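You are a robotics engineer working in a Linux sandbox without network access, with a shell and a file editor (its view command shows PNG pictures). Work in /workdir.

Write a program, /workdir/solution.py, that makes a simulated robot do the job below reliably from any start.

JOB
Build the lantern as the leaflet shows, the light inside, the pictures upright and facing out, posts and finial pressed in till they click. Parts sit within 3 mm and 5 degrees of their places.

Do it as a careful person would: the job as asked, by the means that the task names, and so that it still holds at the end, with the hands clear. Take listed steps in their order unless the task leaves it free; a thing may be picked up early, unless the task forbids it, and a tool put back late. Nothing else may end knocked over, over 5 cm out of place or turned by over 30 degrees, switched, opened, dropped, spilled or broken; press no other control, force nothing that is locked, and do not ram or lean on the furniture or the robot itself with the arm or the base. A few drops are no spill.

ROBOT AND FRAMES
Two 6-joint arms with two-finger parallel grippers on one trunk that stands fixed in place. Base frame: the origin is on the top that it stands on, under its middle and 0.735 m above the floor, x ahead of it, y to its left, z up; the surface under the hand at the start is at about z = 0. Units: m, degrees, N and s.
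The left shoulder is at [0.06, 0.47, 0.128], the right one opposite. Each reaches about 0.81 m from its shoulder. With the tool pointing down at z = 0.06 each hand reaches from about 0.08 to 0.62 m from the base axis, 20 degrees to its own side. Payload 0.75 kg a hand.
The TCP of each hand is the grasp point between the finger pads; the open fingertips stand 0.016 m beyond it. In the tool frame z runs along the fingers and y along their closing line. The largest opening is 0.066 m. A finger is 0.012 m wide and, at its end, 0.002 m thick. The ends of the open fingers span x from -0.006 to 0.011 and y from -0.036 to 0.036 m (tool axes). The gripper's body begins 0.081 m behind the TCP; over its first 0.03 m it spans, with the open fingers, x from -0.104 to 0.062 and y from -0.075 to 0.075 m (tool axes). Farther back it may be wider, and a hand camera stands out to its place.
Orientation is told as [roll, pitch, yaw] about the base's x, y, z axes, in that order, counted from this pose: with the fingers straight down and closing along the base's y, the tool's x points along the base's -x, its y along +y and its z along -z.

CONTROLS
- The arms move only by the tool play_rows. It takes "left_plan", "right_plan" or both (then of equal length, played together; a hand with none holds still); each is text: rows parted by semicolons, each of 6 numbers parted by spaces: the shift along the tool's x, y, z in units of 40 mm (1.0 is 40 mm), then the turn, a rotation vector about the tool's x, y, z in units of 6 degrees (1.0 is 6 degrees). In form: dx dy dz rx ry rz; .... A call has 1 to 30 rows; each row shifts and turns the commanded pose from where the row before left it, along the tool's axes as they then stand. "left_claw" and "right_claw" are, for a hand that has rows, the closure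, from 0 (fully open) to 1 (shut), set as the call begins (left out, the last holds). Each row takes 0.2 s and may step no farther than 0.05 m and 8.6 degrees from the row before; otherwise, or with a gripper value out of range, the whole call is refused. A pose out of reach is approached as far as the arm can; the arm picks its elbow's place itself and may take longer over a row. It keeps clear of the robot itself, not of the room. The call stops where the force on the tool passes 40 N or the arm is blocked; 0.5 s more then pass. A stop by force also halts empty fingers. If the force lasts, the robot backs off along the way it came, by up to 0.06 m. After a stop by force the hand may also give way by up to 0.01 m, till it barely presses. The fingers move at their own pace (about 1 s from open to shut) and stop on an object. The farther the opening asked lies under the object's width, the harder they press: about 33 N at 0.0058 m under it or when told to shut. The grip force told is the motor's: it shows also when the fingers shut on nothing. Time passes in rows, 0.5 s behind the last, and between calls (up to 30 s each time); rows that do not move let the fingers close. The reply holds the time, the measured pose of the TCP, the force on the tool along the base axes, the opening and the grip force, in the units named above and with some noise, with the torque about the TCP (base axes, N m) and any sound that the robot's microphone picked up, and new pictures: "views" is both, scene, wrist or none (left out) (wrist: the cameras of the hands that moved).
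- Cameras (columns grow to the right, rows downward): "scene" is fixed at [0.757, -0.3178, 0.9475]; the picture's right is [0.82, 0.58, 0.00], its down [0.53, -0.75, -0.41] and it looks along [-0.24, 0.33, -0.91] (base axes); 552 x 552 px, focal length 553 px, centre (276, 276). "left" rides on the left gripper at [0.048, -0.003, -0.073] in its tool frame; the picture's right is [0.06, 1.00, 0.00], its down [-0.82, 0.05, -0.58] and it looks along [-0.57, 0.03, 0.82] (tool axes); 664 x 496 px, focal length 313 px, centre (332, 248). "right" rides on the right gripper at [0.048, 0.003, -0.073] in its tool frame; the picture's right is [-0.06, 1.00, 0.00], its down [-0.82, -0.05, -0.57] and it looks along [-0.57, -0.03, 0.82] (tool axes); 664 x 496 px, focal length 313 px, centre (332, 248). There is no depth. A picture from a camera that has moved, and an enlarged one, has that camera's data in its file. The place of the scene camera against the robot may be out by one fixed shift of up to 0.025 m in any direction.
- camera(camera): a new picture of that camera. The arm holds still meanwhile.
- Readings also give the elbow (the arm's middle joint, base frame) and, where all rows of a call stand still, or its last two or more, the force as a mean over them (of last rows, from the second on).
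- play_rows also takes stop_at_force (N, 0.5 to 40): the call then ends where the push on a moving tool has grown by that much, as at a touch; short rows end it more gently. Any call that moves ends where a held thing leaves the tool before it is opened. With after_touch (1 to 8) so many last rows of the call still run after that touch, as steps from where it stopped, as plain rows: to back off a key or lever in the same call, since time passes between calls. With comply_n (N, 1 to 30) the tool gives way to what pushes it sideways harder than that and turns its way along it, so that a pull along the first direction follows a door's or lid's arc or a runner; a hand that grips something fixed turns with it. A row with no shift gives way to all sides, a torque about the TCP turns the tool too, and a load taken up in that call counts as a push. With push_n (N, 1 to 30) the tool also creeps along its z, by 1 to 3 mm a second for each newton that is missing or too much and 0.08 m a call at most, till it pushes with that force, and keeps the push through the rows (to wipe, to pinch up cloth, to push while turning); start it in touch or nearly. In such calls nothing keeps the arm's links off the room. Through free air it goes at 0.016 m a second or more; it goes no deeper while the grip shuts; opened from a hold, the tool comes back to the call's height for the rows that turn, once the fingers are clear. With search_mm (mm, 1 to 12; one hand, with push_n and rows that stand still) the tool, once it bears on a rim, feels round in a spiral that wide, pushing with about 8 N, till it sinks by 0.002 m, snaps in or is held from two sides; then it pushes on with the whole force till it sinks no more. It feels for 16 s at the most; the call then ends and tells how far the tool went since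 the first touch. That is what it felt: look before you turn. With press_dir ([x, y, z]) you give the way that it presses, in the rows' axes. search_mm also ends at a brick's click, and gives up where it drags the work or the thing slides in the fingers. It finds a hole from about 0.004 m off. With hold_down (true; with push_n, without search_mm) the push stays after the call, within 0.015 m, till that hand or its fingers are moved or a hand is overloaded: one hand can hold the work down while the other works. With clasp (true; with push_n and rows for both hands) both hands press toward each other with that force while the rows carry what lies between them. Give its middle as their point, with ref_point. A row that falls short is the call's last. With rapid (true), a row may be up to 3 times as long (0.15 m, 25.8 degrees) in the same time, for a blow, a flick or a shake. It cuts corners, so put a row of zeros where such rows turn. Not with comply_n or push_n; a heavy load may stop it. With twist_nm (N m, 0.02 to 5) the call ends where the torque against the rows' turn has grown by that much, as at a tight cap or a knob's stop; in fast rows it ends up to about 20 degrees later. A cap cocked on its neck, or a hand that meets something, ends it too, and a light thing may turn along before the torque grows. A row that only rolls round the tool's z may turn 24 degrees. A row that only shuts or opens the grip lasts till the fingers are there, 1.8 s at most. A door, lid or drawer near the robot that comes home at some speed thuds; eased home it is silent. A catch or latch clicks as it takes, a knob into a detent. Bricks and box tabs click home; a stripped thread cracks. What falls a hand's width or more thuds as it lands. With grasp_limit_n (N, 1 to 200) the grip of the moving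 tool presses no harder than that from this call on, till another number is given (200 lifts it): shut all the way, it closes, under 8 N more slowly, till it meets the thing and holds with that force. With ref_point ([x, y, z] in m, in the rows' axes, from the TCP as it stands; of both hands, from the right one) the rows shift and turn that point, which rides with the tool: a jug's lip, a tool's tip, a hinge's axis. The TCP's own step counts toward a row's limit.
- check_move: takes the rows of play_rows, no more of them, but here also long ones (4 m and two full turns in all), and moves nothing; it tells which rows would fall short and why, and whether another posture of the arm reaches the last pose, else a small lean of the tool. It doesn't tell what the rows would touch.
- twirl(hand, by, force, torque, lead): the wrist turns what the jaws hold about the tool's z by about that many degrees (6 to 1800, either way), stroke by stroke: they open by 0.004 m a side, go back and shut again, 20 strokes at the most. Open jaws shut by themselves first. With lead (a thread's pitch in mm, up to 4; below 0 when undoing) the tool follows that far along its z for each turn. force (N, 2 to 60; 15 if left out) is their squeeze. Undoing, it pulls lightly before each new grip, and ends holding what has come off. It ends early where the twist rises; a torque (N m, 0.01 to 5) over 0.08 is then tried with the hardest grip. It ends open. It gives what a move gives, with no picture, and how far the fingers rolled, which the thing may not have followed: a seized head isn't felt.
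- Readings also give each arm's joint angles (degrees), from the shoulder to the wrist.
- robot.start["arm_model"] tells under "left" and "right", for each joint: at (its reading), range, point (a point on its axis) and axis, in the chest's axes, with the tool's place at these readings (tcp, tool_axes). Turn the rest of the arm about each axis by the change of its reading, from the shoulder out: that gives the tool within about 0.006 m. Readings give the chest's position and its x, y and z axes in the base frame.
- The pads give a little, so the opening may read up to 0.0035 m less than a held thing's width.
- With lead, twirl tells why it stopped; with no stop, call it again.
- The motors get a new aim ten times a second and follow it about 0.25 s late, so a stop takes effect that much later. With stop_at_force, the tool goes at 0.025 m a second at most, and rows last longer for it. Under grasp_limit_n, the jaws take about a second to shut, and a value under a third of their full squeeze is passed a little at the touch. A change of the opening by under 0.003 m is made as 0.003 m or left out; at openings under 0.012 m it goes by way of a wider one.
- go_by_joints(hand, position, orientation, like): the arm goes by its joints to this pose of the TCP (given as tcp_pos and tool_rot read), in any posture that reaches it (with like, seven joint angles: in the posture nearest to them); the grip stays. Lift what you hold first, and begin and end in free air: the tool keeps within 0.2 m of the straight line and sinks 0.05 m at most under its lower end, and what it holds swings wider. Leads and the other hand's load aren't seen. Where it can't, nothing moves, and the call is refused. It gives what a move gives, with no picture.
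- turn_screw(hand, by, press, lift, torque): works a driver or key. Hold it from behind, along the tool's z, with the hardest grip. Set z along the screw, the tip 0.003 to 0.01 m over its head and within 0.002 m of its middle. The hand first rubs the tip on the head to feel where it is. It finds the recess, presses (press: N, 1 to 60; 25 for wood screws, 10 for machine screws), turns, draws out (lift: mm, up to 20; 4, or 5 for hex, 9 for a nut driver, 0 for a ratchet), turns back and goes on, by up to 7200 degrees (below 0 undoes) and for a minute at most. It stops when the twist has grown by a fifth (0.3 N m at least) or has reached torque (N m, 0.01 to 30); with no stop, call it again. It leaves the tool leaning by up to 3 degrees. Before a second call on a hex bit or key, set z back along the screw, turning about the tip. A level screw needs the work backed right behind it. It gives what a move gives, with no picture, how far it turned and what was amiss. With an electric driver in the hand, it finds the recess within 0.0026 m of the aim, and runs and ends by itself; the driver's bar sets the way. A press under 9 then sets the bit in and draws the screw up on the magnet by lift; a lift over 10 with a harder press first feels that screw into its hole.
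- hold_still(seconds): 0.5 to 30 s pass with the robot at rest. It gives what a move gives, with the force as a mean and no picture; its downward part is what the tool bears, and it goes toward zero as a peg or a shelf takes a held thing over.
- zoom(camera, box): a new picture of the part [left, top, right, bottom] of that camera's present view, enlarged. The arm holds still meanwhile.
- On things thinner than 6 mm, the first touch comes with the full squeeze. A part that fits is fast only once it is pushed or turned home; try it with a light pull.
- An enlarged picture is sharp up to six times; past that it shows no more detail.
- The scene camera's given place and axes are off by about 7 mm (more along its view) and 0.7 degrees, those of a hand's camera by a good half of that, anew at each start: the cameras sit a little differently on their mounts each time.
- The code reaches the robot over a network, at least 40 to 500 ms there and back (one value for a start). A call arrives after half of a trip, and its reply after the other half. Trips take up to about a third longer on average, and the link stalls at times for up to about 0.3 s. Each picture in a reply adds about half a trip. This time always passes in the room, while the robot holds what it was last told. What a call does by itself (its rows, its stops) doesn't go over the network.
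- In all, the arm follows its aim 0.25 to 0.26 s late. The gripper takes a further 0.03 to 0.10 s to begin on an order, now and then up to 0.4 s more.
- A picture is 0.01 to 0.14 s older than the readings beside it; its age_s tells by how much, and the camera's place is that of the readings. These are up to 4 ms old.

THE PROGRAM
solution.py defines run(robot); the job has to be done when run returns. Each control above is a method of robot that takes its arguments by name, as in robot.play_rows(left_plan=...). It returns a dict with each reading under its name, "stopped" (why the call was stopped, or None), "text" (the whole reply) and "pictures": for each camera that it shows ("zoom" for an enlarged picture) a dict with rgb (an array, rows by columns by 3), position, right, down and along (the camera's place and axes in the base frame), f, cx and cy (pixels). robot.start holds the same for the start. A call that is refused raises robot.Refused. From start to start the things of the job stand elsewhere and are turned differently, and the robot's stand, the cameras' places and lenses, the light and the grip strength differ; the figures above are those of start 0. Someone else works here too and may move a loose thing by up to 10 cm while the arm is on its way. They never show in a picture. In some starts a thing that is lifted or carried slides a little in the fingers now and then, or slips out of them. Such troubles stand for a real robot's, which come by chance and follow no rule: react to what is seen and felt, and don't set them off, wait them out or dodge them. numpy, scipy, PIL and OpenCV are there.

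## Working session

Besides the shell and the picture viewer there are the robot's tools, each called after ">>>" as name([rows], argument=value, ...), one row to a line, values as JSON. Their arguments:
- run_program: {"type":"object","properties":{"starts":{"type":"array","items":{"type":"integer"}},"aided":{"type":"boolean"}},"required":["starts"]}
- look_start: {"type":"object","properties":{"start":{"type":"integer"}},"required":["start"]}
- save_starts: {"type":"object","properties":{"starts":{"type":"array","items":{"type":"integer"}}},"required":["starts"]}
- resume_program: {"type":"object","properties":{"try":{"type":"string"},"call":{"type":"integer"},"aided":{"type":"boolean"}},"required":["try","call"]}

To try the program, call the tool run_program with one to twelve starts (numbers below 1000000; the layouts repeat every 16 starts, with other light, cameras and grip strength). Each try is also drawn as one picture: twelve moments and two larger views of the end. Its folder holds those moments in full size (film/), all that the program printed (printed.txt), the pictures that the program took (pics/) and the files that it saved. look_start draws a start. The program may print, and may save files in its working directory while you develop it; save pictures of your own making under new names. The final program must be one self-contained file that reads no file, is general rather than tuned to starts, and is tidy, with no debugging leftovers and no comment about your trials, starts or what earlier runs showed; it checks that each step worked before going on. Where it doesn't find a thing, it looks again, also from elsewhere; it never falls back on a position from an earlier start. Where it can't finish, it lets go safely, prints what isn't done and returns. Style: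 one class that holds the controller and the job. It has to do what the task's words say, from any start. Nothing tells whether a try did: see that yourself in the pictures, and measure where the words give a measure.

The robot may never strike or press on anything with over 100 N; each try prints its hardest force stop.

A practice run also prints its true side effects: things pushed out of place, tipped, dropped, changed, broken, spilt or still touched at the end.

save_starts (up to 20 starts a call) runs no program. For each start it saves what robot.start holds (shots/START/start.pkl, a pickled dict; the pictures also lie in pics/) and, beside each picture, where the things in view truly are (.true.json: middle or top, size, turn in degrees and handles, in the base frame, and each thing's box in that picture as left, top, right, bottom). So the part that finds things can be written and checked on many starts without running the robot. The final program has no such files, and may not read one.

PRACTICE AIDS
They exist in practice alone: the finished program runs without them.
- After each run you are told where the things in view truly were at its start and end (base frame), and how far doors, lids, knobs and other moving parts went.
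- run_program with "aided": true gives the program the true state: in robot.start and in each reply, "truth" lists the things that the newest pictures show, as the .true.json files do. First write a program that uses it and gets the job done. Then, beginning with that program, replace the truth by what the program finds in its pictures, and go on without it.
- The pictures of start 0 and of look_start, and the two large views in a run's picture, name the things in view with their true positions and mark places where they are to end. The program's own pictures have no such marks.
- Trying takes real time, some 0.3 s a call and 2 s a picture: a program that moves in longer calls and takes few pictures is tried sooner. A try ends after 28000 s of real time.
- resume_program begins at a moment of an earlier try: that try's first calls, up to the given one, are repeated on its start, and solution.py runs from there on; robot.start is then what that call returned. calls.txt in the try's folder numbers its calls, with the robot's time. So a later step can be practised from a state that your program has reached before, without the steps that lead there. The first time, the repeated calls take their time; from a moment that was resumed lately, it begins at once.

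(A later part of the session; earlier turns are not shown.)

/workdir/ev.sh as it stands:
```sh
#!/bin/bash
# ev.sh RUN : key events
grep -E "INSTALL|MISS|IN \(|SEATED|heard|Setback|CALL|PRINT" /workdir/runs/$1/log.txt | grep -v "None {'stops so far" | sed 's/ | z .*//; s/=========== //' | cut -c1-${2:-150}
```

>>> run_program(starts=[108,109,110,111,112,113,114,115,116,117,118,119])

```text
start 108: the program ran to its end; ended at 1038 s after 642 calls; force stops 1, the hardest at 40 N; side effects: none; picture: runs/035_start108/film.png
truly, at the start (base frame, m): light puck middle [0.376, 0.109, 0.028], turned -75.0 degrees; picture panel middle [0.557, 0.058, 0.051], turned 90.0 degrees; picture panel middle [0.557, 0.16, 0.051], turned 90.0 degrees; picture panel middle [0.472, 0.058, 0.051], turned 90.0 degrees; picture panel middle [0.472, 0.16, 0.051], turned 90.0 degrees; lantern roof middle [0.479, -0.364, 0.03], turned -70.0 degrees; corner post middle [0.555, -0.195, 0.061], turned 90.0 degrees; corner post middle [0.555, -0.265, 0.061], turned 90.0 degrees; corner post middle [0.477, -0.195, 0.061], turned 90.0 degrees; corner post middle [0.477, -0.265, 0.061], turned 90.0 degrees; finial middle [0.609, 0.111, 0.02], turned -106.0 degrees; leaflet middle [0.187, -0.064, 0.133], turned 93.0 degrees; lantern base middle [0.47, -0.07, 0.02], turned 90.0 degrees; lantern kit board middle [0.47, -0.07, 0.013], turned 90.0 degrees
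truly, at the end (base frame, m): picture panel middle [0.467, -0.035, 0.069], turned -178.0 degrees; picture panel middle [0.506, -0.072, 0.069], turned 92.0 degrees; lantern roof middle [0.468, -0.073, 0.128], turned 92.0 degrees; corner post middle [0.429, -0.037, 0.068], turned -178.0 degrees; corner post middle [0.432, -0.113, 0.068], turned 92.0 degrees; corner post middle [0.505, -0.033, 0.068], turned 93.0 degrees; corner post middle [0.508, -0.109, 0.068], turned -177.0 degrees; finial middle [0.468, -0.073, 0.156], turned -74.0 degrees
The lantern is built.
real 1661 s, cpu 205 s

start 109: the program ran to its end; ended at 1008 s after 703 calls; force stops 0; side effects: none; picture: runs/035_start109/film.png
truly, at the start (base frame, m): light puck middle [0.582, -0.079, 0.028], turned -105.0 degrees; picture panel middle [0.557, 0.058, 0.051], turned 90.0 degrees; picture panel middle [0.557, 0.16, 0.051], turned 90.0 degrees; picture panel middle [0.472, 0.058, 0.051], turned 90.0 degrees; picture panel middle [0.472, 0.16, 0.051], turned 90.0 degrees; lantern roof middle [0.374, -0.223, 0.03], turned 10.0 degrees; corner post middle [0.555, -0.195, 0.061], turned 90.0 degrees; corner post middle [0.555, -0.265, 0.061], turned 90.0 degrees; corner post middle [0.477, -0.195, 0.061], turned 90.0 degrees; corner post middle [0.477, -0.265, 0.061], turned 90.0 degrees; finial middle [0.526, 0.107, 0.02], turned -78.0 degrees; leaflet middle [0.18, -0.089, 0.133], turned 91.0 degrees; lantern base middle [0.47, -0.07, 0.02], turned 90.0 degrees; lantern kit board middle [0.47, -0.07, 0.013], turned 90.0 degrees
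truly, at the end (base frame, m): picture panel middle [0.466, -0.039, 0.069], turned 179.0 degrees; picture panel middle [0.503, -0.077, 0.069], turned 89.0 degrees; lantern roof middle [0.465, -0.077, 0.128], turned -91.0 degrees; corner post middle [0.428, -0.038, 0.068], turned 179.0 degrees; corner post middle [0.427, -0.114, 0.068], turned 89.0 degrees; corner post middle [0.504, -0.04, 0.068], turned 89.0 degrees; corner post middle [0.503, -0.116, 0.068], turned 179.0 degrees; finial middle [0.465, -0.077, 0.156], turned 102.0 degrees
Setback: no grip brings the finial to its place.
The lantern is built.
real 1653 s, cpu 234 s

start 110: the program ran to its end; ended at 949 s after 643 calls; force stops 0; side effects: none; picture: runs/035_start110/film.png
truly, at the start (base frame, m): light puck middle [0.399, 0.12, 0.028], turned -9.0 degrees; picture panel middle [0.557, 0.058, 0.051], turned 90.0 degrees; picture panel middle [0.557, 0.16, 0.051], turned 90.0 degrees; picture panel middle [0.472, 0.058, 0.051], turned 90.0 degrees; picture panel middle [0.472, 0.16, 0.051], turned 90.0 degrees; lantern roof middle [0.362, -0.251, 0.03], turned 1.0 degrees; corner post middle [0.555, -0.195, 0.061], turned 90.0 degrees; corner post middle [0.555, -0.265, 0.061], turned 90.0 degrees; corner post middle [0.477, -0.195, 0.061], turned 90.0 degrees; corner post middle [0.477, -0.265, 0.061], turned 90.0 degrees; finial middle [0.505, 0.242, 0.011], turned 94.0 degrees; leaflet middle [0.187, -0.071, 0.133], turned 87.0 degrees; lantern base middle [0.47, -0.07, 0.02], turned 90.0 degrees; lantern kit board middle [0.47, -0.07, 0.013], turned 90.0 degrees
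truly, at the end (base frame, m): picture panel middle [0.503, -0.072, 0.069], turned 90.0 degrees; picture panel middle [0.464, -0.109, 0.069], turned 0.0 degrees; picture panel middle [0.427, -0.072, 0.069], turned -90.0 degrees; lantern roof middle [0.465, -0.072, 0.128], turned 180.0 degrees; corner post middle [0.427, -0.033, 0.068], turned 180.0 degrees; corner post middle [0.426, -0.109, 0.068], turned 90.0 degrees; corner post middle [0.503, -0.034, 0.068], turned 0.0 degrees; corner post middle [0.502, -0.11, 0.068], turned 91.0 degrees; finial middle [0.465, -0.072, 0.156], turned 142.0 degrees
The lantern is built.
real 1557 s, cpu 180 s

start 111: the program ran to its end; ended at 989 s after 668 calls; force stops 0; side effects: none; picture: runs/035_start111/film.png
truly, at the start (base frame, m): light puck middle [0.631, -0.028, 0.024], turned -178.0 degrees; picture panel middle [0.557, 0.058, 0.051], turned 90.0 degrees; picture panel middle [0.557, 0.16, 0.051], turned 90.0 degrees; picture panel middle [0.472, 0.058, 0.051], turned 90.0 degrees; picture panel middle [0.472, 0.16, 0.051], turned 90.0 degrees; lantern roof middle [0.522, -0.352, 0.03], turned -16.0 degrees; corner post middle [0.555, -0.195, 0.061], turned 90.0 degrees; corner post middle [0.555, -0.265, 0.061], turned 90.0 degrees; corner post middle [0.477, -0.195, 0.061], turned 90.0 degrees; corner post middle [0.477, -0.265, 0.061], turned 90.0 degrees; finial middle [0.561, 0.225, 0.02], turned -155.0 degrees; leaflet middle [0.178, -0.08, 0.133], turned 95.0 degrees; lantern base middle [0.47, -0.07, 0.02], turned 90.0 degrees; lantern kit board middle [0.47, -0.07, 0.013], turned 90.0 degrees
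truly, at the end (base frame, m): picture panel middle [0.465, -0.04, 0.069], turned 179.0 degrees; picture panel middle [0.502, -0.079, 0.069], turned 89.0 degrees; lantern roof middle [0.464, -0.079, 0.128], turned 89.0 degrees; corner post middle [0.502, -0.117, 0.068], turned 90.0 degrees; corner post middle [0.503, -0.041, 0.068], turned 89.0 degrees; corner post middle [0.427, -0.04, 0.068], turned -91.0 degrees; finial middle [0.464, -0.079, 0.156], turned 87.0 degrees
Setback: no grip brings the finial to its place.
The lantern is built.
real 1607 s, cpu 204 s

start 112: the program ran to its end; ended at 1178 s after 815 calls; force stops 0; side effects: none; picture: runs/035_start112/film.png
truly, at the start (base frame, m): light puck middle [0.58, -0.067, 0.028], turned 23.0 degrees; picture panel middle [0.557, 0.058, 0.051], turned 90.0 degrees; picture panel middle [0.557, 0.16, 0.051], turned 90.0 degrees; picture panel middle [0.472, 0.058, 0.051], turned 90.0 degrees; picture panel middle [0.472, 0.16, 0.051], turned 90.0 degrees; lantern roof middle [0.389, -0.36, 0.03], turned -33.0 degrees; corner post middle [0.555, -0.195, 0.061], turned 90.0 degrees; corner post middle [0.555, -0.265, 0.061], turned 90.0 degrees; corner post middle [0.477, -0.195, 0.061], turned 90.0 degrees; corner post middle [0.477, -0.265, 0.061], turned 90.0 degrees; finial middle [0.479, 0.244, 0.012], turned 75.0 degrees; leaflet middle [0.2, -0.1, 0.133], turned 90.0 degrees; lantern base middle [0.47, -0.07, 0.02], turned 90.0 degrees; lantern kit board middle [0.47, -0.07, 0.013], turned 90.0 degrees
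truly, at the end (base frame, m): picture panel middle [0.505, -0.071, 0.069], turned 91.0 degrees; picture panel middle [0.466, -0.034, 0.069], turned -178.0 degrees; lantern roof middle [0.468, -0.071, 0.128], turned 92.0 degrees; corner post middle [0.428, -0.035, 0.068], turned -179.0 degrees; corner post middle [0.43, -0.111, 0.068], turned 92.0 degrees; corner post middle [0.504, -0.033, 0.068], turned 91.0 degrees; corner post middle [0.506, -0.109, 0.068], turned -178.0 degrees; finial middle [0.468, -0.071, 0.156], turned -177.0 degrees; leaflet middle [0.2, -0.1, 0.133], turned 90.0 degrees
Setback: the panel caught on a post.
Setback: the panel caught on a post.
Setback: the panel caught on a post.
Setback: the panel caught on a post.
Setback: the base is not where it was.
The lantern is built.
real 1897 s, cpu 234 s

start 113: the program ran to its end; ended at 1634 s after 877 calls; force stops 0; side effects: none; picture: runs/035_start113/film.png
truly, at the start (base frame, m): light puck middle [0.647, 0.041, 0.017], turned 152.0 degrees; picture panel middle [0.557, 0.008, 0.051], turned 90.0 degrees; picture panel middle [0.557, 0.11, 0.051], turned 90.0 degrees; picture panel middle [0.472, 0.008, 0.051], turned 90.0 degrees; picture panel middle [0.472, 0.11, 0.051], turned 90.0 degrees; lantern roof middle [0.38, -0.315, 0.03], turned 90.0 degrees; corner post middle [0.555, -0.245, 0.061], turned 90.0 degrees; corner post middle [0.555, -0.315, 0.061], turned 90.0 degrees; corner post middle [0.477, -0.245, 0.061], turned 90.0 degrees; corner post middle [0.477, -0.315, 0.061], turned 90.0 degrees; finial middle [0.431, -0.218, 0.02], turned -33.0 degrees; leaflet middle [0.186, -0.109, 0.133], turned 91.0 degrees; lantern base middle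 [0.47, -0.12, 0.02], turned 90.0 degrees; lantern kit board middle [0.47, -0.12, 0.013], turned 90.0 degrees
truly, at the end (base frame, m): picture panel middle [0.465, -0.15, 0.069], turned 1.0 degrees; picture panel middle [0.464, -0.074, 0.069], turned -179.0 degrees; picture panel middle [0.503, -0.111, 0.069], turned 91.0 degrees; lantern roof middle [0.465, -0.113, 0.128], turned -89.0 degrees; corner post middle [0.504, -0.15, 0.068], turned 91.0 degrees; corner post middle [0.428, -0.151, 0.068], turned 91.0 degrees; corner post middle [0.503, -0.074, 0.068], turned 91.0 degrees; corner post middle [0.427, -0.075, 0.068], turned 0.0 degrees; finial middle [0.465, -0.113, 0.156], turned -52.0 degrees; leaflet middle [0.186, -0.109, 0.133], turned 91.0 degrees; lantern base middle [0.465, -0.112, 0.02], turned 91.0 degrees; lantern kit board middle [0.47, -0.12, 0.013], turned 90.0 degrees
Setback: the fingers missed the puck.
Setback: the fingers missed the puck.
Setback: no grip brings the puck to its place.
Setback: no grip brings the puck to its place.
Setback: the fingers missed the puck.
Setback: the right arm was stopped in row 30 (right hand): the held thing left the tool; the commanded pose is now the measured one.
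The lantern is built.
real 2305 s, cpu 331 s

start 114: the program ran to its end; ended at 949 s after 677 calls; force stops 0; side effects: none; picture: runs/035_start114/film.png
truly, at the start (base frame, m): light puck middle [0.638, -0.032, 0.023], turned -43.0 degrees; picture panel middle [0.557, 0.058, 0.051], turned 90.0 degrees; picture panel middle [0.557, 0.16, 0.051], turned 90.0 degrees; picture panel middle [0.472, 0.058, 0.051], turned 90.0 degrees; picture panel middle [0.472, 0.16, 0.051], turned 90.0 degrees; lantern roof middle [0.38, -0.265, 0.03], turned 90.0 degrees; corner post middle [0.555, -0.195, 0.061], turned 90.0 degrees; corner post middle [0.555, -0.265, 0.061], turned 90.0 degrees; corner post middle [0.477, -0.195, 0.061], turned 90.0 degrees; corner post middle [0.477, -0.265, 0.061], turned 90.0 degrees; finial middle [0.337, 0.089, 0.02], turned -74.0 degrees
truly, at the end (base frame, m): picture panel middle [0.46, -0.036, 0.069], turned -177.0 degrees; picture panel middle [0.5, -0.072, 0.069], turned 93.0 degrees; lantern roof middle [0.462, -0.073, 0.128], turned -87.0 degrees; corner post middle [0.502, -0.11, 0.068], turned 93.0 degrees; corner post middle [0.426, -0.114, 0.068], turned 93.0 degrees; corner post middle [0.498, -0.034, 0.068], turned 3.0 degrees; corner post middle [0.422, -0.038, 0.068], turned -88.0 degrees; finial middle [0.462, -0.073, 0.156], turned 104.0 degrees
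The lantern is built.
real 1565 s, cpu 194 s

start 115: the program ran to its end; ended at 1092 s after 615 calls; force stops 0; side effects: none; picture: runs/035_start115/film.png
truly, at the start (base frame, m): light puck middle [0.592, -0.068, 0.028], turned 162.0 degrees; picture panel middle [0.557, 0.058, 0.051], turned 90.0 degrees; picture panel middle [0.557, 0.16, 0.051], turned 90.0 degrees; picture panel middle [0.472, 0.058, 0.051], turned 90.0 degrees; picture panel middle [0.472, 0.16, 0.051], turned 90.0 degrees; lantern roof middle [0.498, -0.361, 0.03], turned -155.0 degrees; corner post middle [0.555, -0.195, 0.061], turned 90.0 degrees; corner post middle [0.555, -0.265, 0.061], turned 90.0 degrees; corner post middle [0.477, -0.195, 0.061], turned 90.0 degrees; corner post middle [0.477, -0.265, 0.061], turned 90.0 degrees; finial middle [0.393, 0.225, 0.02], turned 132.0 degrees; leaflet middle [0.174, -0.084, 0.133], turned 88.0 degrees; lantern base middle [0.47, -0.07, 0.02], turned 90.0 degrees; lantern kit board middle [0.47, -0.07, 0.013], turned 90.0 degrees
truly, at the end (base frame, m): picture panel middle [0.506, -0.07, 0.069], turned 91.0 degrees; picture panel middle [0.468, -0.109, 0.069], turned 1.0 degrees; lantern roof middle [0.468, -0.07, 0.128], turned -89.0 degrees; corner post middle [0.43, -0.11, 0.068], turned 91.0 degrees; corner post middle [0.506, -0.108, 0.068], turned 91.0 degrees; corner post middle [0.505, -0.032, 0.068], turned 90.0 degrees; corner post middle [0.429, -0.034, 0.068], turned -179.0 degrees; finial middle [0.468, -0.07, 0.156], turned 163.0 degrees
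The lantern is built.
real 1620 s, cpu 176 s

start 116: the program ran to its end; ended at 1036 s after 695 calls; force stops 2, the hardest at 42 N; side effects: none; picture: runs/035_start116/film.png
truly, at the start (base frame, m): light puck middle [0.595, 0.002, 0.028], turned -98.0 degrees; picture panel middle [0.557, 0.108, 0.051], turned 90.0 degrees; picture panel middle [0.557, 0.21, 0.051], turned 90.0 degrees; picture panel middle [0.472, 0.108, 0.051], turned 90.0 degrees; picture panel middle [0.472, 0.21, 0.051], turned 90.0 degrees; lantern roof middle [0.452, -0.312, 0.03], turned -33.0 degrees; corner post middle [0.555, -0.145, 0.061], turned 90.0 degrees; corner post middle [0.555, -0.215, 0.061], turned 90.0 degrees; corner post middle [0.477, -0.145, 0.061], turned 90.0 degrees; corner post middle [0.477, -0.215, 0.061], turned 90.0 degrees; finial middle [0.39, -0.06, 0.02], turned -25.0 degrees; leaflet middle [0.194, -0.047, 0.133], turned 86.0 degrees; lantern base middle [0.47, -0.02, 0.02], turned 90.0 degrees; lantern kit board middle [0.47, -0.02, 0.013], turned 90.0 degrees
truly, at the end (base frame, m): picture panel middle [0.461, 0.009, 0.069], turned -180.0 degrees; picture panel middle [0.499, -0.028, 0.069], turned 90.0 degrees; picture panel middle [0.423, -0.029, 0.069], turned -90.0 degrees; lantern roof middle [0.461, -0.028, 0.128], turned 90.0 degrees; corner post middle [0.499, -0.067, 0.068], turned 90.0 degrees; corner post middle [0.423, -0.067, 0.068], turned 90.0 degrees; corner post middle [0.499, 0.009, 0.068], turned 90.0 degrees; corner post middle [0.423, 0.009, 0.068], turned 90.0 degrees; finial middle [0.461, -0.028, 0.156], turned -127.0 degrees
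Setback: the finial has not clicked.
The lantern is built.
real 1689 s, cpu 218 s

start 117: the program ran to its end; ended at 990 s after 641 calls; force stops 0; side effects: none; picture: runs/035_start117/film.png
truly, at the start (base frame, m): light puck middle [0.333, -0.216, 0.028], turned -173.0 degrees; picture panel middle [0.557, 0.008, 0.051], turned 90.0 degrees; picture panel middle [0.557, 0.11, 0.051], turned 90.0 degrees; picture panel middle [0.472, 0.008, 0.051], turned 90.0 degrees; picture panel middle [0.472, 0.11, 0.051], turned 90.0 degrees; lantern roof middle [0.38, -0.315, 0.03], turned 90.0 degrees; corner post middle [0.555, -0.245, 0.061], turned 90.0 degrees; corner post middle [0.555, -0.315, 0.061], turned 90.0 degrees; corner post middle [0.477, -0.245, 0.061], turned 90.0 degrees; corner post middle [0.477, -0.315, 0.061], turned 90.0 degrees; finial middle [0.322, 0.038, 0.02], turned 127.0 degrees; leaflet middle [0.174, -0.099, 0.133], turned 89.0 degrees; lantern base middle [0.47, -0.12, 0.02], turned 90.0 degrees; lantern kit board middle [0.47, -0.12, 0.013], turned 90.0 degrees
truly, at the end (base frame, m): picture panel middle [0.505, -0.121, 0.069], turned 90.0 degrees; picture panel middle [0.428, -0.122, 0.069], turned -90.0 degrees; picture panel middle [0.467, -0.16, 0.069], turned 0.0 degrees; lantern roof middle [0.466, -0.122, 0.128], turned -89.0 degrees; corner post middle [0.429, -0.16, 0.068], turned 90.0 degrees; corner post middle [0.428, -0.084, 0.068], turned -180.0 degrees; corner post middle [0.504, -0.084, 0.068], turned 0.0 degrees; corner post middle [0.505, -0.16, 0.068], turned -90.0 degrees; finial middle [0.466, -0.122, 0.156], turned 168.0 degrees; lantern base middle [0.466, -0.122,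 0.02], turned 90.0 degrees; lantern kit board middle [0.47, -0.12, 0.013], turned 90.0 degrees
The lantern is built.
real 1574 s, cpu 182 s

start 118: the program ran to its end; ended at 938 s after 627 calls; force stops 0; side effects: none; picture: runs/035_start118/film.png
truly, at the start (base frame, m): light puck middle [0.538, -0.259, 0.028], turned -43.0 degrees; picture panel middle [0.557, 0.158, 0.051], turned 90.0 degrees; picture panel middle [0.557, 0.26, 0.051], turned 90.0 degrees; picture panel middle [0.472, 0.158, 0.051], turned 90.0 degrees; picture panel middle [0.472, 0.26, 0.051], turned 90.0 degrees; lantern roof middle [0.373, -0.098, 0.03], turned -95.0 degrees; corner post middle [0.555, -0.095, 0.061], turned 90.0 degrees; corner post middle [0.555, -0.165, 0.061], turned 90.0 degrees; corner post middle [0.477, -0.095, 0.061], turned 90.0 degrees; corner post middle [0.477, -0.165, 0.061], turned 90.0 degrees; finial middle [0.601, 0.217, 0.02], turned 65.0 degrees; lantern base middle [0.47, 0.03, 0.02], turned 90.0 degrees; lantern kit board middle [0.47, 0.03, 0.013], turned 90.0 degrees; leaflet middle [0.177, 0.01, 0.133], turned 88.0 degrees
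truly, at the end (base frame, m): picture panel middle [0.506, 0.029, 0.069], turned 90.0 degrees; lantern roof middle [0.467, 0.029, 0.128], turned 180.0 degrees; corner post middle [0.429, 0.067, 0.068], turned 180.0 degrees; corner post middle [0.429, -0.009, 0.068], turned 179.0 degrees; corner post middle [0.505, 0.067, 0.068], turned 180.0 degrees; corner post middle [0.505, -0.009, 0.068], turned 0.0 degrees; finial middle [0.467, 0.029, 0.156], turned 153.0 degrees
The lantern is built.
real 1545 s, cpu 191 s

start 119: the program ran to its end; ended at 1364 s after 701 calls; force stops 2, the hardest at 40 N; side effects: none; picture: runs/035_start119/film.png
truly, at the start (base frame, m): light puck middle [0.638, -0.24, 0.023], turned -171.0 degrees; picture panel middle [0.557, 0.058, 0.051], turned 90.0 degrees; picture panel middle [0.557, 0.16, 0.051], turned 90.0 degrees; picture panel middle [0.472, 0.058, 0.051], turned 90.0 degrees; picture panel middle [0.472, 0.16, 0.051], turned 90.0 degrees; lantern roof middle [0.376, -0.231, 0.03], turned 75.0 degrees; corner post middle [0.555, -0.195, 0.061], turned 90.0 degrees; corner post middle [0.555, -0.265, 0.061], turned 90.0 degrees; corner post middle [0.477, -0.195, 0.061], turned 90.0 degrees; corner post middle [0.477, -0.265, 0.061], turned 90.0 degrees; finial middle [0.462, 0.254, 0.009], turned 36.0 degrees
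truly, at the end (base frame, m): picture panel middle [0.499, -0.077, 0.069], turned 90.0 degrees; picture panel middle [0.461, -0.116, 0.069], turned 0.0 degrees; picture panel middle [0.461, -0.04, 0.069], turned 180.0 degrees; lantern roof middle [0.461, -0.078, 0.128], turned -90.0 degrees; corner post middle [0.423, -0.039, 0.068], turned -180.0 degrees; corner post middle [0.423, -0.115, 0.068], turned 90.0 degrees; corner post middle [0.499, -0.039, 0.068], turned 0.0 degrees; corner post middle [0.499, -0.115, 0.068], turned -179.0 degrees; finial middle [0.461, -0.078, 0.156], turned -149.0 degrees
Setback: the finial has not clicked.
The lantern is built.
real 1858 s, cpu 182 s
```

```bash
cd /workdir; ./ev.sh 035_start112 | sed -n '/panel/,$p' | head -70; grep -n "Setback" runs/035_start112/log.txt
```

```text
[291 t432] INSTALL panel [-38.0 0.0 0.0
[341 t514]    MISS (-1.5 0.6 -0.7 | 0.1 0.0 -0.2)
[345 t518]    MISS (-1.1 0.8 -1.1 | 0.3 -0.0 0.2)
[349 t522]    MISS (-0.5 -0.0 0.8 | 0.0 0.2 0.3)
[353 t528]    IN (-0.3 0.2 69.6 | -1.8 0.1 -0.1)
[361 t538]    SEATED (0.7 0.1 0.4 | 0.0 -0.4 -0.0)
[364 t538] INSTALL panel [-0.0 -38.0 0.0
[414 t617]    MISS (0.1 0.7 -2.3 | 0.1 0.0 -0.1)
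[418 t621]    MISS (-1.0 0.7 1.2 | -0.3 0.4 -0.1)
[422 t625]    MISS (-0.3 -0.3 0.1 | -0.2 0.3 0.0)
[426 t631]    IN (-0.2 -0.0 69.9 | 2.0 0.2 -0.3)
[434 t640]    SEATED (0.2 -0.1 0.3 | 0.0 -0.1 -0.5)
[437 t640] INSTALL panel [0.0 38.0 0.0
[463 t688]    MISS (7.4 4.6 0.5 | 0.4 -1.7 -2.3)
[467 t692]    MISS (-1.1 -5.2 4.1 | -0.9 -0.1 -0.4)
[471 t698]    MISS (-0.3 1.5 -0.3 | 0.4 0.4 0.2)
[475 t702]    MISS (0.2 -1.3 0.6 | -0.2 1.7 1.2)
[479 t709]    IN (-0.0 -3.4 81.3 | -3.4 -1.7 -1.7)
[479 t709] PRINT Setback: the panel caught on a post.
[484 t719] INSTALL panel [0.0 38.0 0.0
[495 t733]    MISS (-2.2 10.6 4.5 | -1.1 -0.9 -4.2)
[499 t737]    MISS (4.8 -5.1 -4.1 | -1.0 -2.6 0.5)
[503 t742]    MISS (-1.9 3.8 2.5 | 1.1 2.3 -0.5)
[507 t746]    MISS (-1.1 -1.6 0.9 | 1.6 1.0 -0.3)
[511 t751]    MISS (1.5 -2.6 1.0 | -1.2 -0.3 0.3)
[515 t758]    IN (3.6 -3.8 79.3 | -3.8 -1.2 2.6)
[515 t758] PRINT Setback: the panel caught on a post.
[520 t767] INSTALL panel [0.0 38.0 0.0
[531 t781]    MISS (-1.6 4.0 1.4 | 0.1 1.1 -1.8)
[535 t785]    MISS (3.6 -5.4 -2.5 | 0.1 -1.2 2.9)
[539 t790]    MISS (-2.7 7.8 4.0 | -0.3 0.7 -2.8)
[543 t794]    MISS (4.2 -7.4 -0.3 | -0.4 -0.9 3.0)
[547 t800]    MISS (-1.5 4.2 1.4 | 0.4 1.4 -2.3)
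[551 t806]    IN (3.4 -6.1 79.7 | -3.4 -1.3 2.3)
[551 t806] PRINT Setback: the panel caught on a post.
[556 t815] INSTALL panel [0.0 38.0 0.0
[567 t829]    MISS (-1.2 9.0 4.0 | -0.0 0.3 -3.2)
[571 t833]    MISS (4.6 -8.0 -1.8 | -0.5 -1.1 2.5)
[575 t838]    MISS (-3.1 6.9 3.8 | 0.1 0.3 -3.3)
[579 t842]    MISS (2.7 -5.9 -3.4 | -0.2 -0.9 2.5)
[583 t847]    MISS (-0.9 5.6 3.7 | 0.1 0.8 -2.9)
[587 t854]    IN (4.0 -7.0 79.8 | -3.3 -1.4 2.6)
[587 t854] PRINT Setback: the panel caught on a post.
[592 t863] INSTALL panel [0.0 38.0 0.0
[603 t877]    MISS (-1.0 7.8 3.6 | 0.5 0.3 -2.9)
[607 t881]    MISS (5.2 -7.8 -0.4 | -0.5 -0.7 0.5)
[611 t886]    MISS (0.6 0.5 0.9 | -0.0 0.4 0.1)
[615 t893]    IN (0.1 -0.1 69.0 | -2.1 0.1 -0.7)
[623 t904]    SEATED (-0.1 0.2 0.3 | 0.1 -0.2 0.1)
[626 t904] INSTALL panel [38.0 0.0 0.0
[652 t941]    MISS (1.1 1.2 1.4 | 0.1 -0.2 -0.1)
[656 t945]    MISS (-0.2 0.4 -0.3 | 0.0 -0.1 -0.2)
[660 t951]    IN (-0.2 -0.5 73.9 | -2.1 0.0 -1.0)
[668 t962]    SEATED (-0.5 -0.2 0.1 | 0.2 0.3 0.4)
[674 t962] INSTALL roof [0.0 0.0 80.0
[699 t1003]    MISS (1.0 0.5 -2.6 | 0.0 -0.1 0.1)
[703 t1007]    MISS (-0.8 0.7 -0.7 | 0.3 0.1 0.1)
[707 t1011]    MISS (-0.1 0.4 0.9 | -0.0 -0.1 -0.1)
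[713 t1019]    IN (0.7 0.5 -0.0 | 0.1 -0.0 0.1)
[719 t1024]    SEATED (0.5 0.5 -0.1 | 0.0 -0.0 -0.0)
[721 t1024] INSTALL finial [0.0 0.0 118.0
[740 t1061] PRINT Setback: the base is not where it was.
[743 t1070] INSTALL finial [0.0 0.0 118.0
[754 t1090]    MISS (-1.7 1.1 -0.9 | 0.2 -0.0 -0.2)
[758 t1094]    MISS (-0.5 -0.0 -0.1 | 0.2 0.1 0.1)
[764 t1102]    IN (-0.1 -0.1 1.1 | 0.1 -0.2 0.3)
[774 t1113]    SEATED (-0.3 -0.1 1.1 | 0.1 -0.1 0.0)
[791 t1148] CALL play_rows None {'heard': 'snap'} []
[815 t1175] PRINT The lantern is built.
[815 t1175] PRINT real 1897 s, cpu 234 s
856:[479 t709] PRINT Setback: the panel caught on a post.
938:[515 t758] PRINT Setback: the panel caught on a post.
1019:[551 t806] PRINT Setback: the panel caught on a post.
1102:[587 t854] PRINT Setback: the panel caught on a post.
1400:[740 t1061] PRINT Setback: the base is not where it was.
```

```bash
cd /workdir && awk '{n=substr($1,2)+0} n>=437 && n<=503' runs/035_start112/log.txt | grep -v "scene moved\|base moved" | cut -c1-200
```

```text
[437 t640] glance finial 0.97/37
[437 t640] CHECKPOINT panel 437
[437 t640] =========== INSTALL panel [0.0 38.0 0.0 | z 0.00 0.00 1.00 y -1.00 0.00 0.00]
[437 t640]   plan panel left 2.5 
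[437 t640] > take left panel [-0.0 8.6 78.0 | z 0.00 -0.87 -0.50 y 1.00 0.00 -0.00]
[437 t640] > reach_for left panel [-0.0 8.6 78.0 | z 0.00 -0.87 -0.50 y 1.00 0.00 -0.00]
[438 t644]   claw left 19.0 -> 18.7 0.0
[438 t644] > travel left [471.7 101.6 108.9 | z -0.01 -0.87 -0.50 y 1.00 0.01 -0.03]
[439 t649]   drive left 18 rows; miss deg [ 0.08 -0.2   0.2   0.01 -0.16 -0.15] mm [0.3 1.  0.5] q [-26.  30.  89. -70.  58. 103.] F [ 1.  -0.8  4. ]
[441 t649] measure #87 left:0.93/227 scene:0.99/301 lantern 0.97/189
[441 t649]      left moved (0.3 0.2 0.5 | -0.1 0.0 0.2) sd (0.1 0.2 0.2 | 0.1 0.0 0.1)
[441 t649]      panel moved (-0.2 -0.0 0.3 | 0.0 2.3 0.0) sd (0.2 0.3 0.3 | 0.3 0.2 0.1) sup 0.97/79 [468.7 58.1 11.3 | z 0.07 0.00 1.00 y -0.01 1.00 -0.00]
[441 t649] > glide left [474.4 79.1 96.1 | z -0.03 -0.87 -0.50 y 1.00 0.01 -0.07]
[442 t651]   drive left 6 rows; miss deg [-0.07 -0.47  0.92 -0.16 -0.34  0.57] mm [-2.5  1.1 -0.7] q [-28.  34.  85. -70.  57. 100.] F [-10.8   6.2   2. ]
[444 t651] measure #88 left:0.94/254 scene:0.99/278 lantern 0.97/203
[444 t651]      left moved (-0.0 -0.2 0.2 | -0.0 -0.0 0.0) sd (0.1 0.2 0.1 | 0.1 0.0 0.1)
[444 t651]      panel moved (-0.1 0.0 0.1 | -0.0 0.1 -0.0) sd (0.2 0.3 0.3 | 0.3 0.2 0.1) sup 0.98/83 [468.7 58.2 11.4 | z 0.07 0.00 1.00 y -0.01 1.00 -0.00]
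[444 t651] > glide left [474.4 67.0 89.2 | z -0.03 -0.87 -0.50 y 1.00 0.01 -0.07]
[445 t654]   drive left 5 rows; miss deg [ 0.02  0.11  0.02 -0.38  0.1   0.09] mm [-0.  -0.4 -0.2] q [-29.  36.  83. -70.  57. 100.] F [-11.1   7.6   1.9]
[447 t656]   claw left 0.0 -> 2.0 32.5
[447 t656] > glide left [474.1 66.4 124.7 | z -0.03 -0.87 -0.49 y 1.00 0.01 -0.08] step=0.008
[448 t658]   drive left 8 rows; miss deg [-0.    0.13  0.11 -0.55 -0.17  0.21] mm [ 0.4 -0.7 -0.6] q [-29.  33.  81. -68.  58.  94.] F [-0.2 -0.2 -6.8]
[450 t658] measure #89 left:0.96/255 scene:0.90/365 lantern 0.98/224
[450 t658]      left moved (-0.0 0.2 0.3 | 0.0 0.0 0.1) sd (0.1 0.2 0.2 | 0.1 0.1 0.1)
[450 t658]      panel moved (-0.7 -0.3 -0.4 | 0.5 0.2 -0.2) sd (0.4 0.1 0.3 | 0.1 0.3 0.1) sup 0.97/110 [468.3 57.4 47.0 | z 0.09 0.00 1.00 y -0.01 1.00 -0.00]
[450 t658]   plan panel left 2.4 
[450 t658] > carry left [0.0 38.0 0.0 | z -0.00 -0.00 1.00 y -1.00 -0.00 0.00]
[450 t658] > watch right [466.6 -36.1 108.9] [[458.1 -36.5 210.6 | z 0.87 0.02 -0.49 y -0.02 1.00 0.00],[458.1 -36.5 186.6 | z 0.87 0.02 -0.49 y -0.02 1.00 0.00],[423.2 -37.3 206.2 | z 0.87 0.02 -0.49
[450 t658] > travel right [462.1 -143.5 154.4 | z -0.05 0.91 -0.40 y 0.11 0.41 0.91]
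[452 t671]   drive right 29 rows; miss deg [-0.05  0.11  0.01  0.11 -0.37 -0.5 ] mm [ 1.6 -0.4 -1.2] q [ 19.  22.  97.  77.  63. -13.] F [-0.5 -0.2  3.1]
[454 t672] measure #90 right:0.97/272 lantern 0.99/174
[454 t672]      left moved (0.1 0.0 0.4 | -0.0 -0.1 -0.0) sd (0.3 0.8 0.6 | 0.1 0.1 0.1)
[454 t672]      right moved (-0.1 0.1 0.6 | 0.1 0.1 0.0) sd (0.4 0.4 0.2 | 0.1 0.1 0.1)
[454 t672] > travel left [458.1 -36.5 210.6 | z 0.87 0.02 -0.49 y -0.02 1.00 0.00]
[456 t683]   drive left 45 rows; miss deg [-0.01  0.41 -0.79 -0.36  0.15  0.02] mm [-0.1 -1.4 -0.6] q [-66.  48.  38.  59.  73. -76.] F [ 1.4 -3.8  2.2]
[459 t683]    WIDE left 1 0.24
[459 t683]    WIDE panel 2 0.57
[459 t683] measure #91 left:0.67/102 right:0.91/393 scene:0.76/524 lantern 0.89/520
[459 t683]      left moved (-12.5 -6.9 -5.8 | -2.3 1.6 -0.5) sd (0.3 0.3 0.4 | 0.3 0.2 0.3)
[459 t683]      right moved (0.0 0.1 0.0 | -0.0 -0.0 0.1) sd (0.1 0.2 0.1 | 0.0 0.0 0.0)
[459 t683]      panel moved (-7.1 -0.3 12.4 | -2.4 -1.2 -1.1) sd (0.3 0.5 0.5 | 0.6 0.3 0.4) sup 0.58/241 [465.9 -48.3 126.1 | z 0.01 0.04 1.00 y -1.00 -0.05 0.01]
[459 t683]    carry (-12.1 0.8 97.2 | 0.7 2.4 2.2)
[459 t683] > enter left [[1.1 38.0 86.9 | z -0.09 -0.00 1.00 y -1.00 -0.00 -0.09],[1.1 38.0 84.9 | z -0.09 -0.00 1.00 y -1.00 -0.00 -0.09],[1.1 38.0 82.9 | z -0.09 -0.00 1.00 y -1.00 -0.00 -0.09],[0.9
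[459 t683] > land left [439.8 -35.2 191.8 | z 0.90 -0.02 -0.43 y 0.03 1.00 0.00]
[460 t688]   drive left 10 rows; miss deg [ 0.01 -0.15  0.48 -0.   -0.29 -0.48] mm [-0.3  0.1 -1.4] q [-68.  42.  55.  68.  67. -86.] F [ 0.5 -3.   3.4]
[463 t688]    WIDE panel 2 0.74
[463 t688] measure #92 left:0.85/87 right:0.96/417 scene:0.89/593 lantern 0.92/606
[463 t688]      left moved (8.6 4.0 3.1 | 1.6 -1.1 0.7) sd (0.2 0.2 0.2 | 0.2 0.2 0.2)
[463 t688]      right moved (0.1 0.1 0.1 | 0.0 -0.0 0.0) sd (0.1 0.1 0.1 | 0.0 0.0 0.0)
[463 t688]      panel moved (8.0 0.7 -12.3 | 2.4 1.4 1.6) sd (0.2 0.1 0.3 | 0.1 0.3 0.2) sup 0.97/243 [462.9 -28.8 116.0 | z -0.08 -0.03 1.00 y -1.00 0.03 -0.08]
[463 t688]    MISS (7.4 4.6 0.5 | 0.4 -1.7 -2.3)
[463 t688] > land left [452.4 -36.4 193.3 | z 0.91 0.02 -0.41 y -0.02 1.00 -0.01]
[464 t692]   drive left 10 rows; miss deg [-0.16  0.17 -0.34  0.24  0.28 -0.33] mm [-0.8 -0.8  1. ] q [-68.  45.  49.  68.  69. -86.] F [ 1.6 -3.5  3.3]
[467 t692]    WIDE panel 1 0.82
[467 t692] measure #93 left:0.86/70 right:0.95/431 scene:0.83/564 lantern 0.91/562
[467 t692]      left moved (-1.7 -0.7 2.4 | 0.2 -0.2 -0.1) sd (0.3 0.2 0.2 | 0.2 0.2 0.2)
[467 t692]      right moved (-0.1 -0.1 -0.5 | -0.1 -0.0 0.0) sd (0.1 0.1 0.1 | 0.0 0.0 0.0)
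[467 t692]      panel moved (-4.0 0.6 6.0 | 0.3 -0.6 0.5) sd (0.4 0.2 0.4 | 0.1 0.3 0.2) sup 0.83/252 [472.5 -37.1 120.4 | z -0.10 -0.00 0.99 y -0.99 -0.01 -0.10]
[467 t692]    MISS (-1.1 -5.2 4.1 | -0.9 -0.1 -0.4)
[467 t692] > land left [446.1 -36.8 192.4 | z 0.91 0.02 -0.42 y -0.03 1.00 -0.01]
[468 t698]   drive left 10 rows; miss deg [ 0.02 -0.2   0.52  0.16 -0.09 -0.27] mm [-0.   1.  -0.7] q [-68.  45.  50.  68.  70. -87.] F [-2.5  6.2  1.2]
[471 t698]    WIDE left 1 0.53
[471 t698]    WIDE panel 1 0.77
[471 t698] measure #94 left:0.85/71 right:0.92/440 scene:0.82/550 lantern 0.90/549
[471 t698]      left moved (0.7 -1.0 4.0 | -0.1 -0.4 -0.1) sd (0.3 0.2 0.3 | 0.2 0.2 0.2)
[471 t698]      right moved (0.1 0.0 0.5 | 0.1 -0.0 -0.0) sd (0.1 0.1 0.1 | 0.0 0.0 0.0)
[471 t698]      panel moved (5.0 -0.4 -1.5 | -0.0 0.9 -0.4) sd (0.3 0.2 0.4 | 0.1 0.3 0.2) sup 0.78/268 [466.1 -36.4 115.5 | z -0.08 0.01 1.00 y -1.00 -0.02 -0.08]
[471 t698]    MISS (-0.3 1.5 -0.3 | 0.4 0.4 0.2)
[471 t698] > land left [448.2 -36.7 196.0 | z 0.91 0.02 -0.40 y -0.03 1.00 -0.01]
[472 t702]   drive left 10 rows; miss deg [ 0.06  0.27 -0.76 -0.35  0.37  0.44] mm [0.6 0.1 0.7] q [-68.  45.  49.  68.  70. -86.] F [-0.6  0.9  3. ]
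[475 t702]    WIDE panel 1 0.74
[475 t702] measure #95 left:0.88/68 right:0.92/412 scene:0.84/568 lantern 0.92/566
[475 t702]      left moved (2.9 1.8 0.4 | -0.2 -0.0 0.3) sd (0.3 0.2 0.3 | 0.1 0.1 0.1)
[475 t702]      right moved (-0.0 0.1 0.0 | 0.0 -0.0 -0.0) sd (0.1 0.1 0.1 | 0.0 0.0 0.0)
[475 t702]      panel moved (-0.1 -1.2 -1.3 | 0.2 -0.5 -1.6) sd (0.2 0.2 0.3 | 0.1 0.2 0.2) sup 0.78/241 [468.9 -35.9 116.6 | z -0.09 0.03 1.00 y -1.00 -0.03 -0.09]
[475 t702]    MISS (0.2 -1.3 0.6 | -0.2 1.7 1.2)
[475 t702] > land left [450.1 -37.5 195.6 | z 0.91 0.03 -0.41 y -0.02 1.00 0.02] [[450.1 -37.5 193.6 | z 0.91 0.03 -0.41 y -0.02 1.00 0.02],[450.1 -37.5 191.6 | z 0.91 0.03 -0.41 y -0.02 1.00 0.02],[4
[476 t709]   drive left 20 rows; miss deg [-0.35 -0.63 -0.04  0.57  0.42  0.09] mm [-2.7 -0.3  8.6] q [-67.  46.  48.  65.  70. -83.] F [-9.8 18.7  1.5]
[479 t709]    WIDE panel 1 0.73
[479 t709] measure #96 left:0.71/101 right:0.89/439 scene:0.83/574 lantern 0.86/620
[479 t709]      left moved (-1.4 -0.6 1.0 | 0.1 -0.0 -0.1) sd (0.3 0.2 0.2 | 0.1 0.1 0.1)
[479 t709]      right moved (-0.0 0.1 -0.1 | 0.0 0.0 0.0) sd (0.1 0.1 0.1 | 0.0 0.0 0.0)
[479 t709]      panel moved (-5.2 1.8 3.2 | -0.5 -0.6 1.8) sd (0.2 0.1 0.3 | 0.1 0.2 0.2) sup 0.76/262 [468.1 -35.0 110.2 | z -0.06 -0.03 1.00 y -1.00 -0.00 -0.06]
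[479 t709]    IN (-0.0 -3.4 81.3 | -3.4 -1.7 -1.7)
[479 t709] PRINT Setback: the panel caught on a post.
[479 t709] > recover
[479 t709] > glide left [448.5 -38.1 222.3 | z 0.89 0.02 -0.45 y -0.02 1.00 0.02] step=0.008
[480 t714]   drive left 8 rows; miss deg [ 0.06  0.14 -0.28 -0.52  0.3   0.27] mm [-0.1  0.5 -1.4] q [-67.  46.  40.  63.  74. -75.] F [-9.3 20.1 -5. ]
[480 t714] > travel right [360.0 -469.9 257.9 | z 0.00 0.00 -1.00 y 0.00 1.00 0.00]
[481 t719]   drive right 21 rows; miss deg [-0.17 -0.33  0.12  0.02 -0.04  0.23] mm [-1.  -0.8  1.1] q [ -1. -13.  98.   1.  94.   3.] F [8.4 0.2 3.5]
[482 t719] glance base 0.95/273
[483 t719] glance roof 0.93/186
[484 t719] glance finial 0.97/38
[484 t719] CHECKPOINT panel 484
[484 t719] =========== INSTALL panel [0.0 38.0 0.0 | z 0.00 0.00 1.00 y -1.00 0.00 0.00]
[484 t719]   plan panel left 3.8 
[484 t719] > carry left [0.0 38.0 0.0 | z -0.00 -0.00 1.00 y -1.00 0.00 0.00]
[484 t719] > watch right [464.7 -35.1 109. ] [[449.6 -36.2 211.1 | z 0.87 0.03 -0.50 y -0.05 1.00 -0.01],[449.6 -36.2 187.1 | z 0.87 0.03 -0.50 y -0.05 1.00 -0.01],[415.0 -37.6 207.0 | z 0.87 0.03 -0.
[484 t719] > travel right [400.9 -192.6 184.0 | z 0.18 0.90 -0.40 y 0.21 0.37 0.91]
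[485 t725]   drive right 19 rows; miss deg [-0.17  0.17 -0.08 -0.29  0.27 -0.31] mm [ 0.1 -0.7 -1.1] q [ 18.   0. 123.  84.  52. -14.] F [ 1.1 -0.7  3.7]
[487 t726] measure #97 right:0.92/246 lantern 0.97/143
[487 t726]      left moved (1.7 0.8 2.5 | -0.3 -0.3 0.1) sd (0.7 1.1 0.4 | 0.2 0.2 0.2)
[487 t726]      right moved (-0.1 -0.1 -0.0 | -0.1 0.0 0.0) sd (0.5 0.5 0.4 | 0.1 0.1 0.1)
[487 t726] > travel left [449.6 -36.2 211.1 | z 0.87 0.03 -0.50 y -0.05 1.00 -0.01]
[488 t728]   drive left 5 rows; miss deg [ 0.01 -0.38  0.62  0.22 -0.19 -0.18] mm [-0.1  0.8  1. ] q [-66.  47.  39.  61.  75. -76.] F [-2.6  3.   0.1]
[491 t728]    WIDE panel 2 0.71
[491 t728] measure #98 left:0.92/71 right:0.96/482 scene:0.81/561 lantern 0.91/567
[491 t728]      left moved (0.2 1.8 2.9 | -0.0 -0.1 0.1) sd (0.3 0.2 0.3 | 0.2 0.2 0.2)
[491 t728]      right moved (0.3 -0.1 0.0 | -0.0 0.1 0.1) sd (0.2 0.2 0.2 | 0.0 0.0 0.0)
[491 t728]      panel moved (-4.4 2.8 4.2 | -3.2 0.6 -2.0) sd (0.3 0.2 0.4 | 0.1 0.3 0.2) sup 0.78/258 [471.2 -29.1 139.0 | z 0.00 0.00 1.00 y -0.99 -0.10 0.00]
[491 t728]    carry (5.8 -6.5 110.0 | 0.3 0.1 3.9)
[491 t728] > enter left [[1.1 38.0 86.9 | z -0.09 -0.00 1.00 y -1.00 0.00 -0.09],[1.1 38.0 84.9 | z -0.09 -0.00 1.00 y -1.00 0.00 -0.09],[1.1 38.0 82.9 | z -0.09 -0.00 1.00 y -1.00 0.00 -0.09],[0.9 38
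[491 t728] > land left [437.6 -38.3 189.8 | z 0.91 -0.02 -0.41 y 0.02 1.00 -0.00]
[492 t733]   drive left 10 rows; miss deg [-0.04 -0.01 -0.58  1.3   0.22  0.41] mm [ 1.6 -0.5  7.6] q [-69.  42.  56.  70.  66. -89.] F [  5.1 -12.6   8.8]
[495 t733]    WIDE panel 1 0.93
[495 t733] measure #99 left:0.88/77 right:0.97/440 scene:0.90/547 lantern 0.93/579
[495 t733]      left moved (-0.7 -0.1 -0.9 | 0.3 0.1 -0.1) sd (0.2 0.1 0.2 | 0.1 0.2 0.1)
[495 t733]      right moved (0.1 0.0 0.1 | -0.0 0.0 -0.0) sd (0.1 0.1 0.1 | 0.0 0.0 0.0)
[495 t733]      panel moved (8.8 -3.1 -10.7 | 3.2 0.3 2.1) sd (0.2 0.1 0.3 | 0.1 0.2 0.2) sup 0.95/235 [455.2 -37.6 119.4 | z -0.11 -0.02 0.99 y -0.99 0.04 -0.11]
[495 t733]    MISS (-2.2 10.6 4.5 | -1.1 -0.9 -4.2)
[495 t733] > land left [450.7 -35.7 193.3 | z 0.91 0.04 -0.41 y -0.04 1.00 -0.01]
[496 t737]   drive left 10 rows; miss deg [ 0.01 -0.22  0.77 -0.01 -0.3   0.02] mm [-0.5  0.5 -2.4] q [-68.  46.  49.  68.  70. -87.] F [ 4.3 -7.5  3.6]
[499 t737]    WIDE panel 2 0.70
[499 t737] measure #100 left:0.28/88 right:0.95/461 scene:0.86/560 lantern 0.89/636
[499 t737]      left moved (-1.9 -0.6 -1.4 | 0.1 0.1 -0.1) sd (0.4 0.2 0.2 | 0.1 0.1 0.1)
[499 t737]      right moved (0.1 -0.0 -0.0 | -0.0 -0.0 -0.0) sd (0.1 0.1 0.1 | 0.0 0.0 0.0)
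[499 t737]      panel moved (-3.3 3.9 6.9 | -1.9 -1.3 1.3) sd (0.3 0.2 0.4 | 0.2 0.3 0.2) sup 0.68/223 [471.3 -30.2 112.3 | z -0.10 -0.05 0.99 y -0.99 -0.04 -0.11]
[499 t737]    MISS (4.8 -5.1 -4.1 | -1.0 -2.6 0.5)
[499 t737] > land left [444.7 -36.8 193.7 | z 0.91 0.00 -0.43 y -0.02 1.00 -0.05]
[500 t742]   drive left 10 rows; miss deg [ 0.1  -0.29 -0.06 -0.18  0.05 -0.14] mm [0.5 1.  2.9] q [-68.  43.  52.  67.  68. -89.] F [ 0.4 -0.3  2.8]
[503 t742] measure #101 left:0.86/71 right:0.97/461 scene:0.89/547 lantern 0.92/601
[503 t742]      left moved (2.6 1.2 -1.0 | 0.2 -0.0 0.2) sd (0.2 0.1 0.2 | 0.1 0.1 0.1)
[503 t742]      right moved (-0.0 0.1 0.0 | -0.0 -0.0 -0.0) sd (0.1 0.1 0.1 | 0.0 0.0 0.0)
[503 t742]      panel moved (3.0 -4.0 -6.5 | 1.8 1.1 -1.4) sd (0.2 0.2 0.3 | 0.1 0.2 0.2) sup 0.96/229 [462.1 -37.3 118.0 | z -0.07 0.04 1.00 y -1.00 -0.02 -0.07]
[503 t742]    MISS (-1.9 3.8 2.5 | 1.1 2.3 -0.5)
[503 t742] > land left [450.5 -35.7 193.3 | z 0.91 0.03 -0.41 y -0.04 1.00 -0.01]
```

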